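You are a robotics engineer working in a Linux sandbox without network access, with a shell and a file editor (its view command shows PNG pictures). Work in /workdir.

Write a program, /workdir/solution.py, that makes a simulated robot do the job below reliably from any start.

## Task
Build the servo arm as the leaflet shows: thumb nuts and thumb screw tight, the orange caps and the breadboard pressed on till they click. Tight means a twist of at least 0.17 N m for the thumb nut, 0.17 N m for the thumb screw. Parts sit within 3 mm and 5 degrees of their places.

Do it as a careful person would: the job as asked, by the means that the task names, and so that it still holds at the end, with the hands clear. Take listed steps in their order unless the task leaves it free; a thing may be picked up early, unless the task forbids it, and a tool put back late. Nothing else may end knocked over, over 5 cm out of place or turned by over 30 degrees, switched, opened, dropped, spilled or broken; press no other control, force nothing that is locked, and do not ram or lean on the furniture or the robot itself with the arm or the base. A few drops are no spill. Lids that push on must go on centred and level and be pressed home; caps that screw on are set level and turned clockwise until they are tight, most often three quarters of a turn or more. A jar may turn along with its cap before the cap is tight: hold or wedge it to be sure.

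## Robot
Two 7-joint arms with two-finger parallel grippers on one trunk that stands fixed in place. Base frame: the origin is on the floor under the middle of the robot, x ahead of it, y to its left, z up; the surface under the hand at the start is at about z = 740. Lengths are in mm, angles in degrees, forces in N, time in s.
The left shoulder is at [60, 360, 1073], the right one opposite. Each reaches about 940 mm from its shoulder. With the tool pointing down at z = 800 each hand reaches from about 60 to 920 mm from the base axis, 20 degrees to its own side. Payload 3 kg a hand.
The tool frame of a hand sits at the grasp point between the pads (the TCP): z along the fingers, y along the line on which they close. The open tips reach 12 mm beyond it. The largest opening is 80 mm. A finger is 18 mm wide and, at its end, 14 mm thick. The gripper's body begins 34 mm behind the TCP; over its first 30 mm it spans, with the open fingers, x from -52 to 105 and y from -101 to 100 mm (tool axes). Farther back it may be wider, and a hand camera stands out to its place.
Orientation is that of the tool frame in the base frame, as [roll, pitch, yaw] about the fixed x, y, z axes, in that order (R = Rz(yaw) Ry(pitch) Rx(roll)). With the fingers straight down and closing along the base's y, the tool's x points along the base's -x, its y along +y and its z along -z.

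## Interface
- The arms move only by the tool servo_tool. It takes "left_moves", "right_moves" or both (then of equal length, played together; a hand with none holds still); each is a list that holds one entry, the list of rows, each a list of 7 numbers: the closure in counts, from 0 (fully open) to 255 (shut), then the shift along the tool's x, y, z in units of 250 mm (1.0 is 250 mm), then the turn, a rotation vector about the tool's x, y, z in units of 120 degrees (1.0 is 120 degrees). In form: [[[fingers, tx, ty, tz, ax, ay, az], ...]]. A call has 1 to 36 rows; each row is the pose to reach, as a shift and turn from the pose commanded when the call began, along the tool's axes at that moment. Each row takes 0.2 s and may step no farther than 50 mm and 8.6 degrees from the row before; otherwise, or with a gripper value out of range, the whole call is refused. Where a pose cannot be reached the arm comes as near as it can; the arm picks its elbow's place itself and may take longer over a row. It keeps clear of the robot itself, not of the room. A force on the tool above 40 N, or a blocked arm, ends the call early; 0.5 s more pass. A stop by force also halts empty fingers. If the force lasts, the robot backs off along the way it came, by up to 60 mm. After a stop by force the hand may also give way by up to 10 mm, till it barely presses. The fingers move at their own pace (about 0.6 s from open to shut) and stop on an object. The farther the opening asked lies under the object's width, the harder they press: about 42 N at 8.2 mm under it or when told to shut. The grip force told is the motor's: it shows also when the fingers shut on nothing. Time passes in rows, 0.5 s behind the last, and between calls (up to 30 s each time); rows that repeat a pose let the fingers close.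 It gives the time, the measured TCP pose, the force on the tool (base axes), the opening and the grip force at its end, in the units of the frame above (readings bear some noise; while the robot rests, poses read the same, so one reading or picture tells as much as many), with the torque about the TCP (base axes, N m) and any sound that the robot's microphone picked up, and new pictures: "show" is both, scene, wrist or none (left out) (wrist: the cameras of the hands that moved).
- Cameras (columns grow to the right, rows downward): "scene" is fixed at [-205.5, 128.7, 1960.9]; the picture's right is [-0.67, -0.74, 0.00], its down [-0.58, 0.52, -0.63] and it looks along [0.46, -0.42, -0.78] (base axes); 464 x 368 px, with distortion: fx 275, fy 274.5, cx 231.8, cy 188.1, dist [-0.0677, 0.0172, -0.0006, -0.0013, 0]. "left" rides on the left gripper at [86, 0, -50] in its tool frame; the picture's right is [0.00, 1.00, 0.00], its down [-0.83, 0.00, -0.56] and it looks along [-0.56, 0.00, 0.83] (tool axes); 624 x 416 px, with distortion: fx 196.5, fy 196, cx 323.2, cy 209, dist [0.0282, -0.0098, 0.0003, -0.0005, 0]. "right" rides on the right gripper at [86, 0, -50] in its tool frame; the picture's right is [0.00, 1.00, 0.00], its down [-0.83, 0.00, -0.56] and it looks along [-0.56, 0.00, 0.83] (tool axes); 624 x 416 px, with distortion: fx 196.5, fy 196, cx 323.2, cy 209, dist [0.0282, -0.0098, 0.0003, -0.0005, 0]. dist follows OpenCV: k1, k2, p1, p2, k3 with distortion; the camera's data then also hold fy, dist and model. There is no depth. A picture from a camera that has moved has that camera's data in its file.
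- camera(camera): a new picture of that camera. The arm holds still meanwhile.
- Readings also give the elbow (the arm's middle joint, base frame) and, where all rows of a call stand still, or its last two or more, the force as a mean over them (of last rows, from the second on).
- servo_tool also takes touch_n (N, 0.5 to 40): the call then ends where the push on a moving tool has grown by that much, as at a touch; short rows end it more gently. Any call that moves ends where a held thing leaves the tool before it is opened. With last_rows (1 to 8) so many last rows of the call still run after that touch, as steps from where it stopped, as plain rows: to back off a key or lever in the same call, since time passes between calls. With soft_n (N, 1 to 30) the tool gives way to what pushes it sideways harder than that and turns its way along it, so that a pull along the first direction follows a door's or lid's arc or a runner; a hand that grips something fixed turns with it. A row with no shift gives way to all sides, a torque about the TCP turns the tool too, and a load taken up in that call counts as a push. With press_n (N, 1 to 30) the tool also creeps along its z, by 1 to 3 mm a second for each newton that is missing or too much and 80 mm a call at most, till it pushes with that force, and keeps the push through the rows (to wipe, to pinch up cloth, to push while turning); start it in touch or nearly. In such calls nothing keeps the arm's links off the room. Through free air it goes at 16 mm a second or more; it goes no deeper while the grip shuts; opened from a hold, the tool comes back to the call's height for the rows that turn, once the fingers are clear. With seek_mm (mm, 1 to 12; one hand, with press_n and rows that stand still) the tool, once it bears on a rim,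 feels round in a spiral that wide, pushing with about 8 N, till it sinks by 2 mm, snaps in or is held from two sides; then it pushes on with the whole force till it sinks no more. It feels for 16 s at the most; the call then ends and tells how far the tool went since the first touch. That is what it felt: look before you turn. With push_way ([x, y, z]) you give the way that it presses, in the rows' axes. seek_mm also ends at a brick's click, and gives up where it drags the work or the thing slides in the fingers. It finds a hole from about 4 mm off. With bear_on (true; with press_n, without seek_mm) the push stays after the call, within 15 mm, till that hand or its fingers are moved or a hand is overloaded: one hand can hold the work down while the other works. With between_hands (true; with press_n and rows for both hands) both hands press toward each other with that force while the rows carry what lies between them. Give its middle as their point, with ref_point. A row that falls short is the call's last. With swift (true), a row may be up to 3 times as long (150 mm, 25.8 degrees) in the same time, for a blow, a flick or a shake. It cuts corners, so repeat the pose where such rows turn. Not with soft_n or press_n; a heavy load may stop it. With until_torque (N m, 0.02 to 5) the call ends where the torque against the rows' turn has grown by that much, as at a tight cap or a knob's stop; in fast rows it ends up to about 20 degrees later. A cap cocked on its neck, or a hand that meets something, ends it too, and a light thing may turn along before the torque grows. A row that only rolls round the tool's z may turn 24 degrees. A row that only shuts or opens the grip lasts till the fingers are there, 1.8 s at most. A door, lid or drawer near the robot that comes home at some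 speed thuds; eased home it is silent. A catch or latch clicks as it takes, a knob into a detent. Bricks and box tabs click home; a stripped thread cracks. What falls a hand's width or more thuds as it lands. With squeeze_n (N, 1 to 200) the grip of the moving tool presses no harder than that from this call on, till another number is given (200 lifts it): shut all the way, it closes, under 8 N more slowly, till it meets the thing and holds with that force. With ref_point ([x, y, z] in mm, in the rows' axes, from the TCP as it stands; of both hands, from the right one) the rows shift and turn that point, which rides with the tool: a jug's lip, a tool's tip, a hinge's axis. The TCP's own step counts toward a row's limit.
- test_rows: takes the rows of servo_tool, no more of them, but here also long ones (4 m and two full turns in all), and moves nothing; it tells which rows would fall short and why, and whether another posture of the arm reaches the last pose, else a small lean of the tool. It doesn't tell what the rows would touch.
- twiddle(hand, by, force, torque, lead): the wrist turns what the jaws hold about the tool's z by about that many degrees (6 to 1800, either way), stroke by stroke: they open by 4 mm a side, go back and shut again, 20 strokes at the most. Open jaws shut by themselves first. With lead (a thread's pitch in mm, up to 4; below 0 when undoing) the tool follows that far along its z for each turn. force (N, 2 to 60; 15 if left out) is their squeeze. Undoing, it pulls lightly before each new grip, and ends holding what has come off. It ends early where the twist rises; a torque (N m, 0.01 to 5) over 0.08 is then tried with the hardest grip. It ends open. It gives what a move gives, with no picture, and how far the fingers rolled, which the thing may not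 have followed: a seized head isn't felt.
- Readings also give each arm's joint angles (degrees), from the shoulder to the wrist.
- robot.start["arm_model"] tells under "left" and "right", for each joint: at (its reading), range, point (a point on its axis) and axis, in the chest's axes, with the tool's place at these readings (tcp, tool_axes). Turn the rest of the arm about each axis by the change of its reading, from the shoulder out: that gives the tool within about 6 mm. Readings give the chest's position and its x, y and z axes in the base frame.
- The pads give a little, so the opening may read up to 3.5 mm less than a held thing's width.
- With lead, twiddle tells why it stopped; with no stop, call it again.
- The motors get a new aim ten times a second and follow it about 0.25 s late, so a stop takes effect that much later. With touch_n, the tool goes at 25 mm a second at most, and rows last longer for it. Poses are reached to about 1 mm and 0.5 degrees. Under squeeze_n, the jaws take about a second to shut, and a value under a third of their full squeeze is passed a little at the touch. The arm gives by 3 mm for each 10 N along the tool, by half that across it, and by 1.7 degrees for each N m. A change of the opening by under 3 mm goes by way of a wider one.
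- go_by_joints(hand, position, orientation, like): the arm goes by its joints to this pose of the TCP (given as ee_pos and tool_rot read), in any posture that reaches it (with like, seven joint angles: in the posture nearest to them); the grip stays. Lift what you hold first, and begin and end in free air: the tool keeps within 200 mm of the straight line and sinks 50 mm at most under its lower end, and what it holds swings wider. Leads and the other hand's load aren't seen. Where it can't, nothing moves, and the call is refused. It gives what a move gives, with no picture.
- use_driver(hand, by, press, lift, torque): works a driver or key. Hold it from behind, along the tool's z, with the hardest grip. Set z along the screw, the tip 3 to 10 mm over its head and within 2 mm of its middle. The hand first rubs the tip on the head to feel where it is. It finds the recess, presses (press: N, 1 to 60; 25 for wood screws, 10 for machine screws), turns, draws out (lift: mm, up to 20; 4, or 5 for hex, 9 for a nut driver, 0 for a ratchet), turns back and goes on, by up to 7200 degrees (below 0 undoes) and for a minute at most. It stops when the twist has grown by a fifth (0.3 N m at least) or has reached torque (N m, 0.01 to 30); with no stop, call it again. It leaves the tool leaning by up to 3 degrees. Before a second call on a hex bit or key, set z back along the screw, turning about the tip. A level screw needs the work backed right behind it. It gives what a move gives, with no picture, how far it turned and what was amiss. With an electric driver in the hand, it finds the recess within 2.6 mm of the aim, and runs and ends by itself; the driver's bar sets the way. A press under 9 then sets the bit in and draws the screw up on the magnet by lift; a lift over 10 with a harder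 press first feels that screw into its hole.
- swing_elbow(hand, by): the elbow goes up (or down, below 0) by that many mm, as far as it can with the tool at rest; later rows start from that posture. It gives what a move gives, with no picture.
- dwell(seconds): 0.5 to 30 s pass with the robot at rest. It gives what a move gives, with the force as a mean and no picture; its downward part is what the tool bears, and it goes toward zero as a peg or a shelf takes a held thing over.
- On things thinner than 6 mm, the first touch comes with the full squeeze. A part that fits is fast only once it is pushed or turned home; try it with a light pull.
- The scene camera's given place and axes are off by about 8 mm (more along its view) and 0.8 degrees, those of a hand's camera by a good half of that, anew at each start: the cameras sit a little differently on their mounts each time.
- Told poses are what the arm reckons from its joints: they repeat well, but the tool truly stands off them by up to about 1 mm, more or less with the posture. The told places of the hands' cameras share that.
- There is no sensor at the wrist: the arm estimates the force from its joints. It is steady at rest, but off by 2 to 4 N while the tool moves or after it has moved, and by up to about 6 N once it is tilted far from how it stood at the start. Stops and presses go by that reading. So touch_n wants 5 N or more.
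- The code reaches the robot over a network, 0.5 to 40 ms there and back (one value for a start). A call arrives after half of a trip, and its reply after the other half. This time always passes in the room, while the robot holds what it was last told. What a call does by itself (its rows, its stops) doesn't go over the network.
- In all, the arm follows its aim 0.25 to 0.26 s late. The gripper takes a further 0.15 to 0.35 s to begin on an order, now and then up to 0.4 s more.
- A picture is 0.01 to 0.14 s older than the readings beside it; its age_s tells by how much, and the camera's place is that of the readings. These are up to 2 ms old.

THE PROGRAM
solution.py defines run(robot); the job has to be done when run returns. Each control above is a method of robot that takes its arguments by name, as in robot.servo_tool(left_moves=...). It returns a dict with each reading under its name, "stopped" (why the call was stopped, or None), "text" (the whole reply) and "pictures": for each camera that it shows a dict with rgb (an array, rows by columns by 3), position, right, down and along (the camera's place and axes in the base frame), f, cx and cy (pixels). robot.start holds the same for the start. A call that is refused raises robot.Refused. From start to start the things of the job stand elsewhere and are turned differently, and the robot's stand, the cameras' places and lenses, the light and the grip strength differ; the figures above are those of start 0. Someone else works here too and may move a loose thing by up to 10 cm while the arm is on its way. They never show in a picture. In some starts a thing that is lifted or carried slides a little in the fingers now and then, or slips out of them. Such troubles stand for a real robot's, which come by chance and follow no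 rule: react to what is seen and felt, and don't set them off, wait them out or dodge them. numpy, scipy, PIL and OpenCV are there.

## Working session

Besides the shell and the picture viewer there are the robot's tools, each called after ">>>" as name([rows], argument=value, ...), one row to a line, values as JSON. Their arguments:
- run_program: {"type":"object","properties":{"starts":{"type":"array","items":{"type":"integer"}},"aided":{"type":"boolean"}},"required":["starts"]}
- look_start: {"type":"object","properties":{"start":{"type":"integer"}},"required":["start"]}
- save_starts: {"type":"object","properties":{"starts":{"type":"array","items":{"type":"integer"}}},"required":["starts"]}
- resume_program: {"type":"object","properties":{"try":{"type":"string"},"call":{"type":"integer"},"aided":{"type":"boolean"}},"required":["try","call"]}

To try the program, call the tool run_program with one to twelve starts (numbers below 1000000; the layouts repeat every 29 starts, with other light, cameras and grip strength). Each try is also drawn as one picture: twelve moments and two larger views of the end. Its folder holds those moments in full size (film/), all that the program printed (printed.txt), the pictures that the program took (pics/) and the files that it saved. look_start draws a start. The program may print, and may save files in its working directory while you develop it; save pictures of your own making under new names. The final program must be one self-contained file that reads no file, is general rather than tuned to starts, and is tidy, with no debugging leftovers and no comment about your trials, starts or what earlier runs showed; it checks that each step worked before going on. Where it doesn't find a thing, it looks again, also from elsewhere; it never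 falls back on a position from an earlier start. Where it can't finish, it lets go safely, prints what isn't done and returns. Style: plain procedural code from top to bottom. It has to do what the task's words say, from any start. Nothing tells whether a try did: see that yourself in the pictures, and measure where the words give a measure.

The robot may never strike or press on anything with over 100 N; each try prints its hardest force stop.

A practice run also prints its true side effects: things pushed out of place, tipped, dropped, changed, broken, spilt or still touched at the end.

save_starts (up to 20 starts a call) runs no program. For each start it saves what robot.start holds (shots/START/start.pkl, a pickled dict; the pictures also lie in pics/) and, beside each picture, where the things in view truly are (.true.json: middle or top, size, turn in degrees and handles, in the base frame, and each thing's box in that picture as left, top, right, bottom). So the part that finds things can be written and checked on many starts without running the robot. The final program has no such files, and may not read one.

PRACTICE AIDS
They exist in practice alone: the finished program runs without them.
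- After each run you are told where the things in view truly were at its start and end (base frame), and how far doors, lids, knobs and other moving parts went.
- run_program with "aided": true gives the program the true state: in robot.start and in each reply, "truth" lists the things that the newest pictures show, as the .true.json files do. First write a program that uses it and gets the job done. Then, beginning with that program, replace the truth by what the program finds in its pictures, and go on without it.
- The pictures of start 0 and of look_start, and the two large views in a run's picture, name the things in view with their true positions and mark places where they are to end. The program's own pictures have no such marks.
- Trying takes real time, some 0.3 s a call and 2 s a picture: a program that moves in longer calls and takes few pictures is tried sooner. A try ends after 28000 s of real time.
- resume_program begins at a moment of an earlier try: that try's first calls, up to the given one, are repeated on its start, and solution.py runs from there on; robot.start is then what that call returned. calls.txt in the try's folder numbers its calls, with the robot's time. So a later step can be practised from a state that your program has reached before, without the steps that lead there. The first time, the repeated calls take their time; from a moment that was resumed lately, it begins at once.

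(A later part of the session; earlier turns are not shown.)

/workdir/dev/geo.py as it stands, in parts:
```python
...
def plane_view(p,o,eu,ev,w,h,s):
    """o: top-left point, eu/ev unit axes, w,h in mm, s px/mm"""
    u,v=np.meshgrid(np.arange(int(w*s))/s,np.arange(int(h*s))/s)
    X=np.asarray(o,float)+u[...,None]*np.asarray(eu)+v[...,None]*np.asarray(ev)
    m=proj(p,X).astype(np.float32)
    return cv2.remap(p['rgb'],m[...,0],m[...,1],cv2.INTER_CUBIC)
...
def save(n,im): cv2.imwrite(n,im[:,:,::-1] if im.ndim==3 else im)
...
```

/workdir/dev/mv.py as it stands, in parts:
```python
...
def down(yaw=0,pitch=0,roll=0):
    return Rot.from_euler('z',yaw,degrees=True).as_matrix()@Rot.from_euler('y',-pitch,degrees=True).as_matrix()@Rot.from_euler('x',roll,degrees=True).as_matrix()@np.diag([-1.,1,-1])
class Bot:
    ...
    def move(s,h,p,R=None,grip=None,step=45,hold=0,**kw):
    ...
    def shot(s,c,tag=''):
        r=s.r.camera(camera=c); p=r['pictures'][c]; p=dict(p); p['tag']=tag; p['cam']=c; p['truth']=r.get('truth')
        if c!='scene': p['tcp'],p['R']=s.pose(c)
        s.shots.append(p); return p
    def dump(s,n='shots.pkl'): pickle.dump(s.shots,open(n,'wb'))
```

View /workdir/view/leaf0.png

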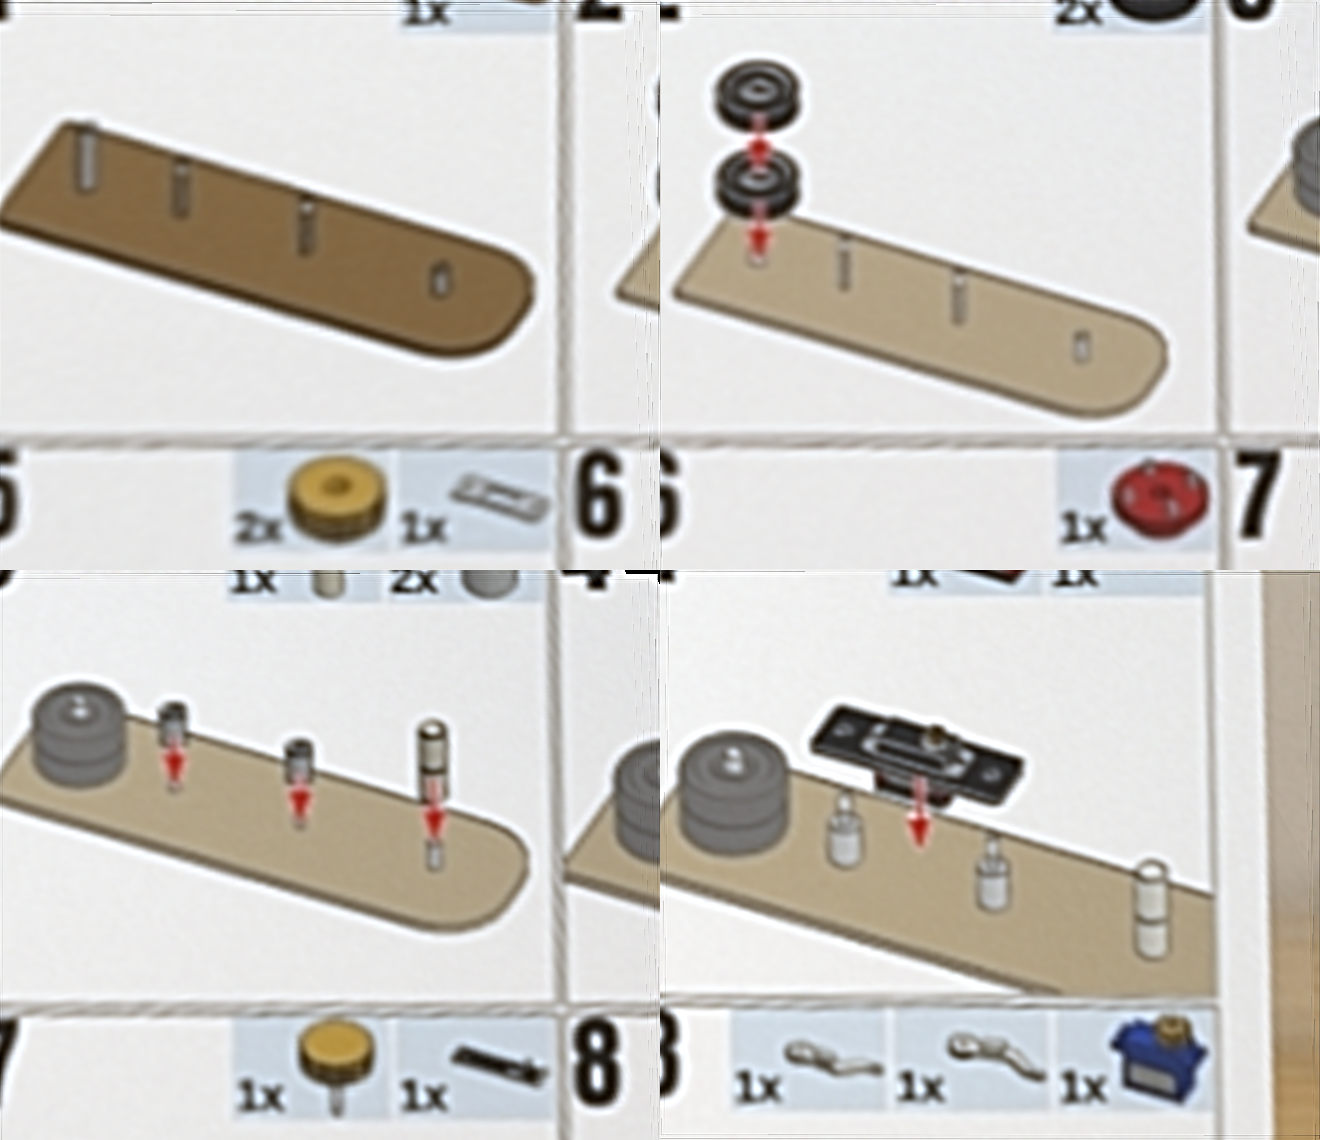

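View /workdir/view/leaf1.png

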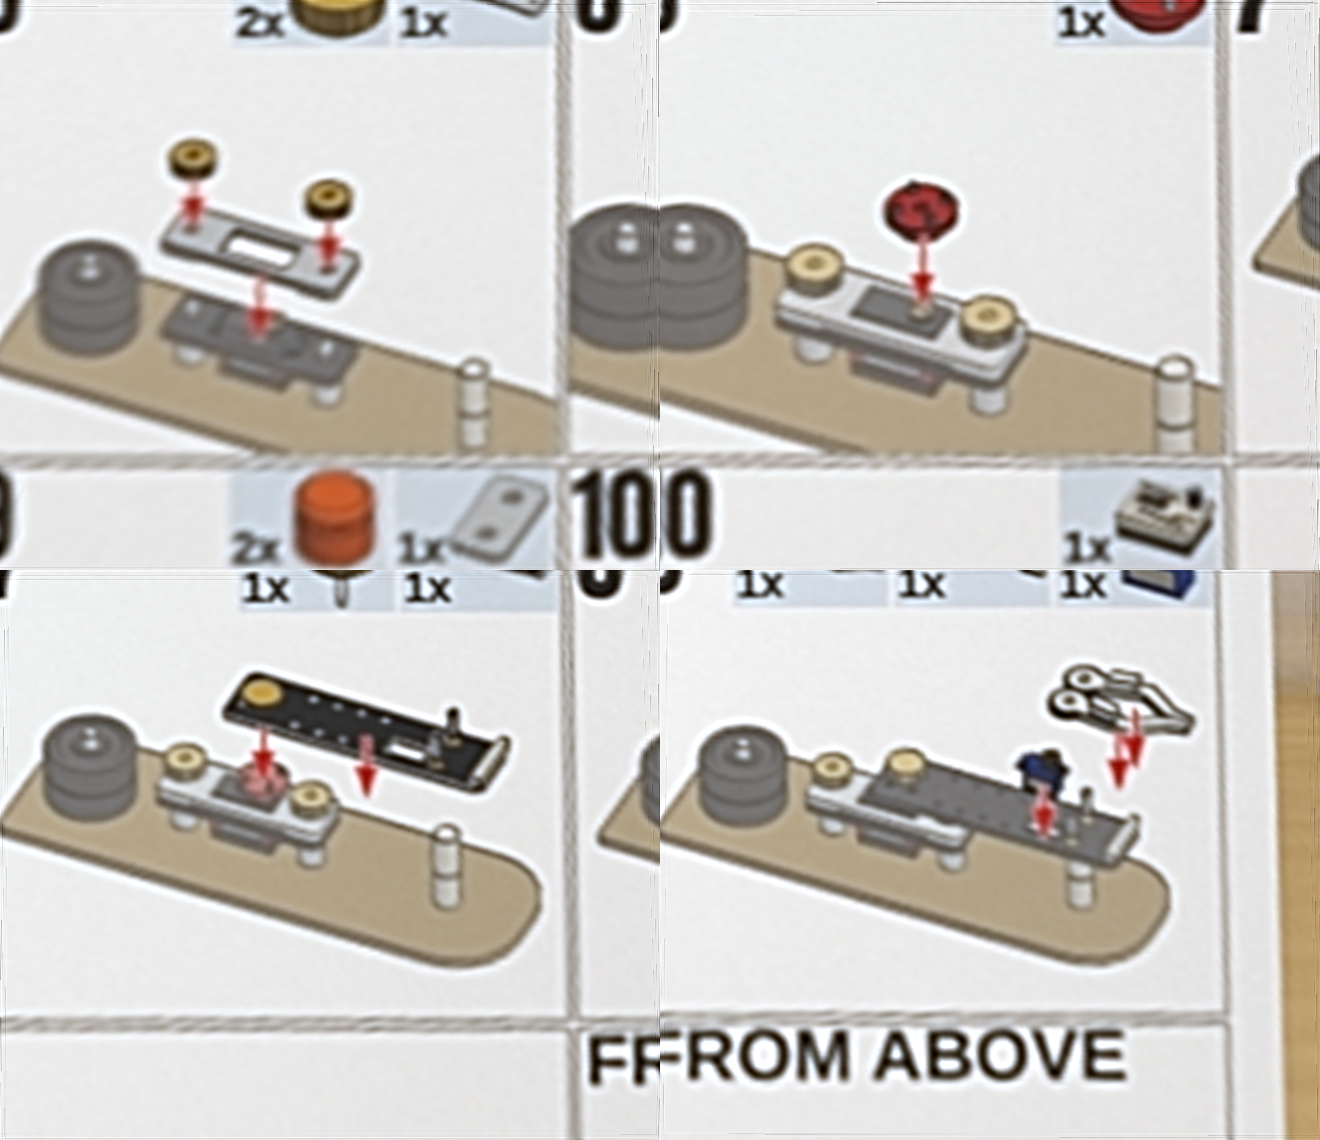

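View /workdir/view/leaf2.png

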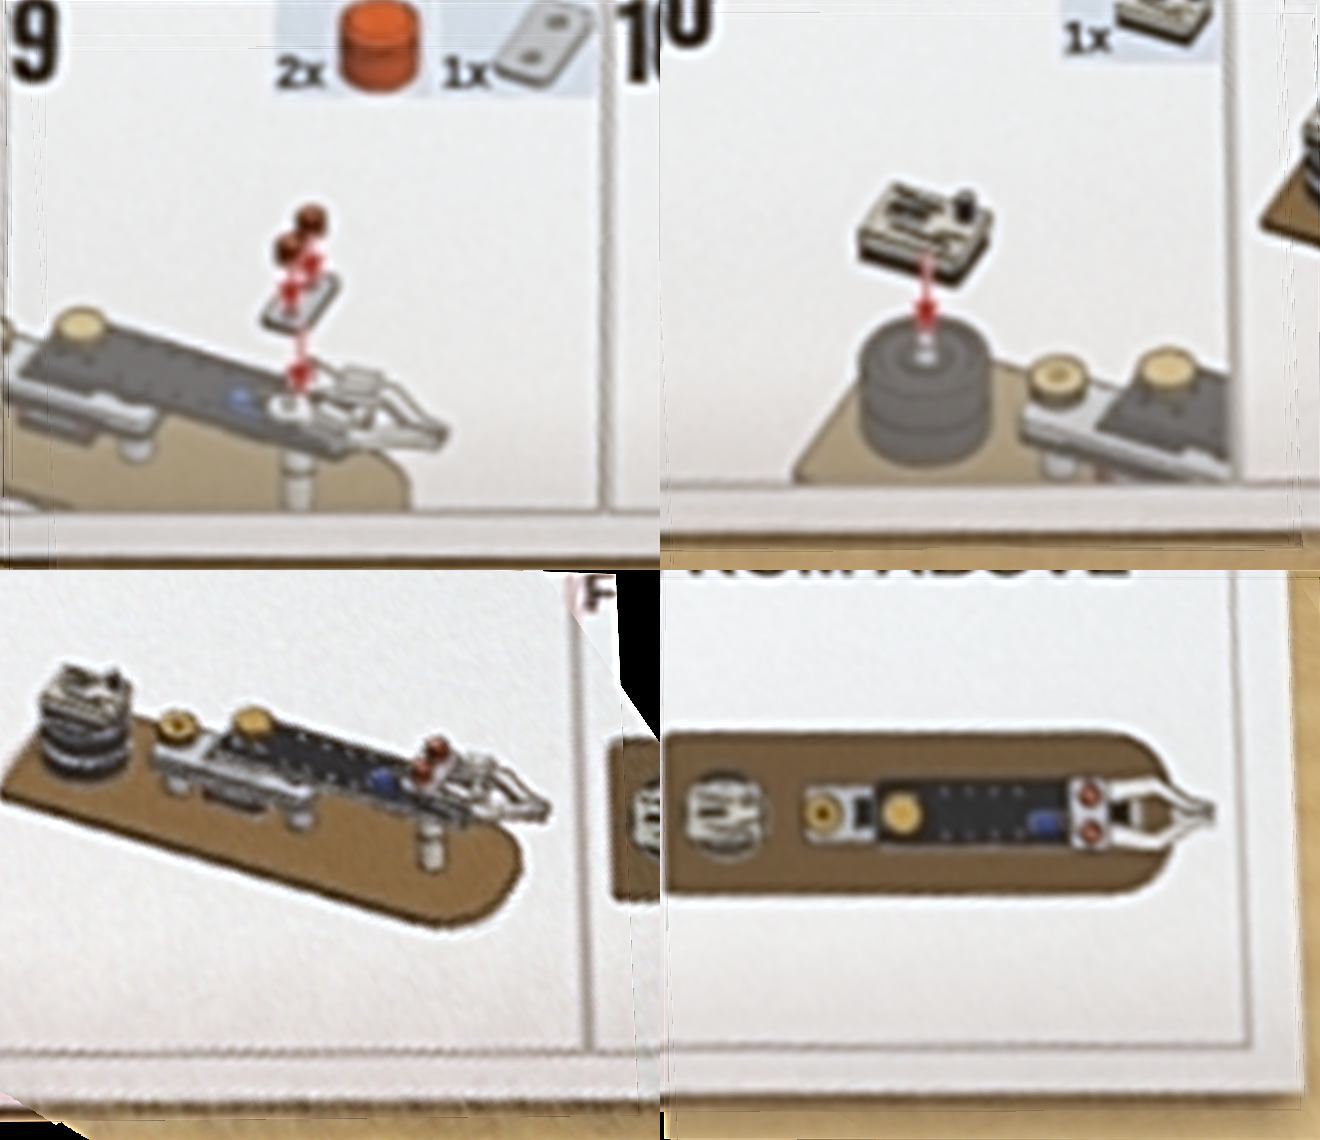

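```bash
cd /workdir && cat > solution.py <<'E'
import sys,os
sys.path.insert(0,'/workdir/dev')
from mv import *
def run(robot):
    b=Bot(robot)
    def go(h,p,R,tag):
        r=b.move(h,p,R)
        if r['stopped'] or np.linalg.norm(np.array(r[h+'_ee_pos'])-p)>4: print('!!',h,p,r[h+'_ee_pos'],r['stopped'])
        b.shot(h,tag)
    L={'cw':(762,201,825),'post':(765,267,825),'pan':(689,175,825),'sleeve':(688,250,825),'bread':(625,261,825),'nut':(620,118,815),'mount':(690,60,825),'peg':(790,105,825),'stud1':(790,40,825)}
    Rr={'clamp':(690,-80,820),'stud2':(790,-45,820),'pin':(790,-135,820),'boomL':(620,20,810),'boomR':(620,-95,810),'horn':(620,-183,805),'cservo':(687,-185,805),'screw':(620,-250,805),'cap':(690,-245,800),'cover':(695,-303,800),'fingR':(767,-260,795),'fingL':(828,-260,795)}
    b.move('right',[550,-450,1000],down())
    for h,D in (('left',L),('right',Rr)):
        for n,(x,y,z) in D.items():
            if x<800: go(h,[x+75,y,z],down(),n+'_top')
            else: go(h,[x+45,y,z],down(),n+'_top')
            go(h,[x-10,y,z],down(),n+'_obl')
            for yaw in (-75,75):
                go(h,[x,y,z],down(yaw),n+f'_y{yaw}')
            b.move(h,[x,y,830],down())
        b.move(h,[550,450 if h=='left' else -450,1000],down())
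    b.dump()
E
```

```text
(no output)
```

>>> run_program(starts=[0], aided=true)

```text
start 0: the program ran to its end; ended at 262 s after 192 calls; force stops 0; side effects: none; picture: runs/006_start0/film.png
truly, at the start (base frame, mm): fibreboard arm base middle [790.0, -25.0, 778.0], turned -90.0 degrees; counterweight middle [762.0, 201.0, 759.0], turned -90.0 degrees; spacer sleeve middle [620.0, 197.0, 761.0], turned -90.0 degrees; counterweight middle [848.0, 205.0, 759.0], turned -90.0 degrees; spacer sleeve middle [688.0, 250.0, 761.0], turned -90.0 degrees; black servo mount middle [690.0, 60.0, 759.0], turned -90.0 degrees; pan servo middle [689.0, 175.0, 771.0], turned -98.0 degrees; silver servo clamp middle [690.0, -80.0, 761.0], turned -90.0 degrees; glide post middle [765.0, 267.0, 775.0], turned -90.0 degrees; servo horn middle [620.0, -183.0, 757.0], turned -70.0 degrees; arm boom middle [620.0, -44.0, 772.0], turned -90.0 degrees; claw servo middle [687.0, -185.0, 764.0], turned -80.0 degrees; left claw finger middle [828.0, -270.0, 756.0], turned -90.0 degrees; right claw finger middle [767.0, -270.0, 756.0], turned -90.0 degrees; claw cover middle [695.0, -303.0, 759.0], turned -90.0 degrees; thumb nut middle [618.0, 90.0, 756.0], turned -90.0 degrees
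truly, at the end (base frame, mm): fibreboard arm base middle [790.0, -25.0, 778.0], turned -90.0 degrees; counterweight middle [762.0, 201.0, 759.0], turned -90.0 degrees; spacer sleeve middle [620.0, 197.0, 761.0], turned -90.0 degrees; counterweight middle [848.0, 205.0, 759.0], turned -90.0 degrees; spacer sleeve middle [688.0, 250.0, 761.0], turned -90.0 degrees; black servo mount middle [690.0, 60.0, 759.0], turned -90.0 degrees; pan servo middle [689.0, 175.0, 771.0], turned -98.0 degrees; silver servo clamp middle [690.0, -80.0, 761.0], turned -90.0 degrees; glide post middle [765.0, 267.0, 775.0], turned -90.0 degrees; servo horn middle [620.0, -183.0, 757.0], turned -70.0 degrees; arm boom middle [620.0, -44.0, 772.0], turned -90.0 degrees; claw servo middle [687.0, -185.0, 764.0], turned -80.0 degrees; left claw finger middle [828.0, -270.0, 756.0], turned -90.0 degrees; right claw finger middle [767.0, -270.0, 756.0], turned -90.0 degrees; claw cover middle [695.0, -303.0, 759.0], turned -90.0 degrees; thumb nut middle [618.0, 90.0, 756.0], turned -90.0 degrees
!! left [865, 105, 825] [820.9, 94.6, 826.5] None
!! left [865, 40, 825] [816.2, 80.3, 827.5] None
!! right [865, -45, 820] [806.4, -56.7, 822.1] None
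!! right [865, -135, 820] [814.9, -75.5, 826.8] None
!! right [873, -260, 795] [857.4, -259.7, 799.3] None
```

```bash
cd /workdir && cat > /tmp/v.py <<'E'
import sys; sys.path.insert(0,'dev')
from geo import *
S=pickle.load(open('runs/006_start0/shots.pkl','rb'))
C={'cw':(762,201,765),'post':(765,267,780),'pan':(689,175,775),'sleeve':(688,250,765),'bread':(625,261,765),'nut':(620,118,760),'mount':(690,60,760),'peg':(790,105,780),'stud1':(790,40,780),'clamp':(690,-80,762),'stud2':(790,-45,780),'pin':(790,-135,765),'boomL':(620,20,762),'boomR':(620,-95,765),'horn':(620,-183,760),'cservo':(687,-185,765),'screw':(620,-250,765),'cap':(690,-245,755),'cover':(695,-303,760),'fingR':(767,-270,755),'fingL':(828,-270,755)}
def look(p,X,w,n=400):
    X=np.array(X,float); a=X-p['position']; a/=np.linalg.norm(a)
    eu=-p['right']; eu=eu-a*(eu@a); eu/=np.linalg.norm(eu); ev=np.cross(a,eu)
    return plane_view(p,X-eu*w/2-ev*w/2,eu,ev,w,w,n/w)[:n-1,:n-1]
def sheet(names,fn,W={}):
    rows=[]
    for n in names:
        rows.append(np.hstack([look(p,C[n],W.get(n,75)) for p in S if p['tag'].split('_')[0]==n]))
    save(fn,np.vstack(rows))
if __name__=='__main__':
    sheet(['cw','post','pan','sleeve'],'view/s0.png',{'sleeve':45})
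    sheet(['bread','nut','mount','clamp'],'view/s1.png',{'nut':90,'mount':130,'clamp':130})
    sheet(['peg','stud1','stud2','pin'],'view/s2.png')
    sheet(['boomL','boomR','horn','cservo'],'view/s3.png',{'horn':50,'cservo':50,'boomR':90})
    sheet(['screw','cap','cover','fingR','fingL'],'view/s4.png',{'screw':60,'cap':30,'cover':60,'fingR':110,'fingL':110})
E
python3 /tmp/v.py; cp /tmp/v.py dev/v6.py
```

```text
(no output)
```

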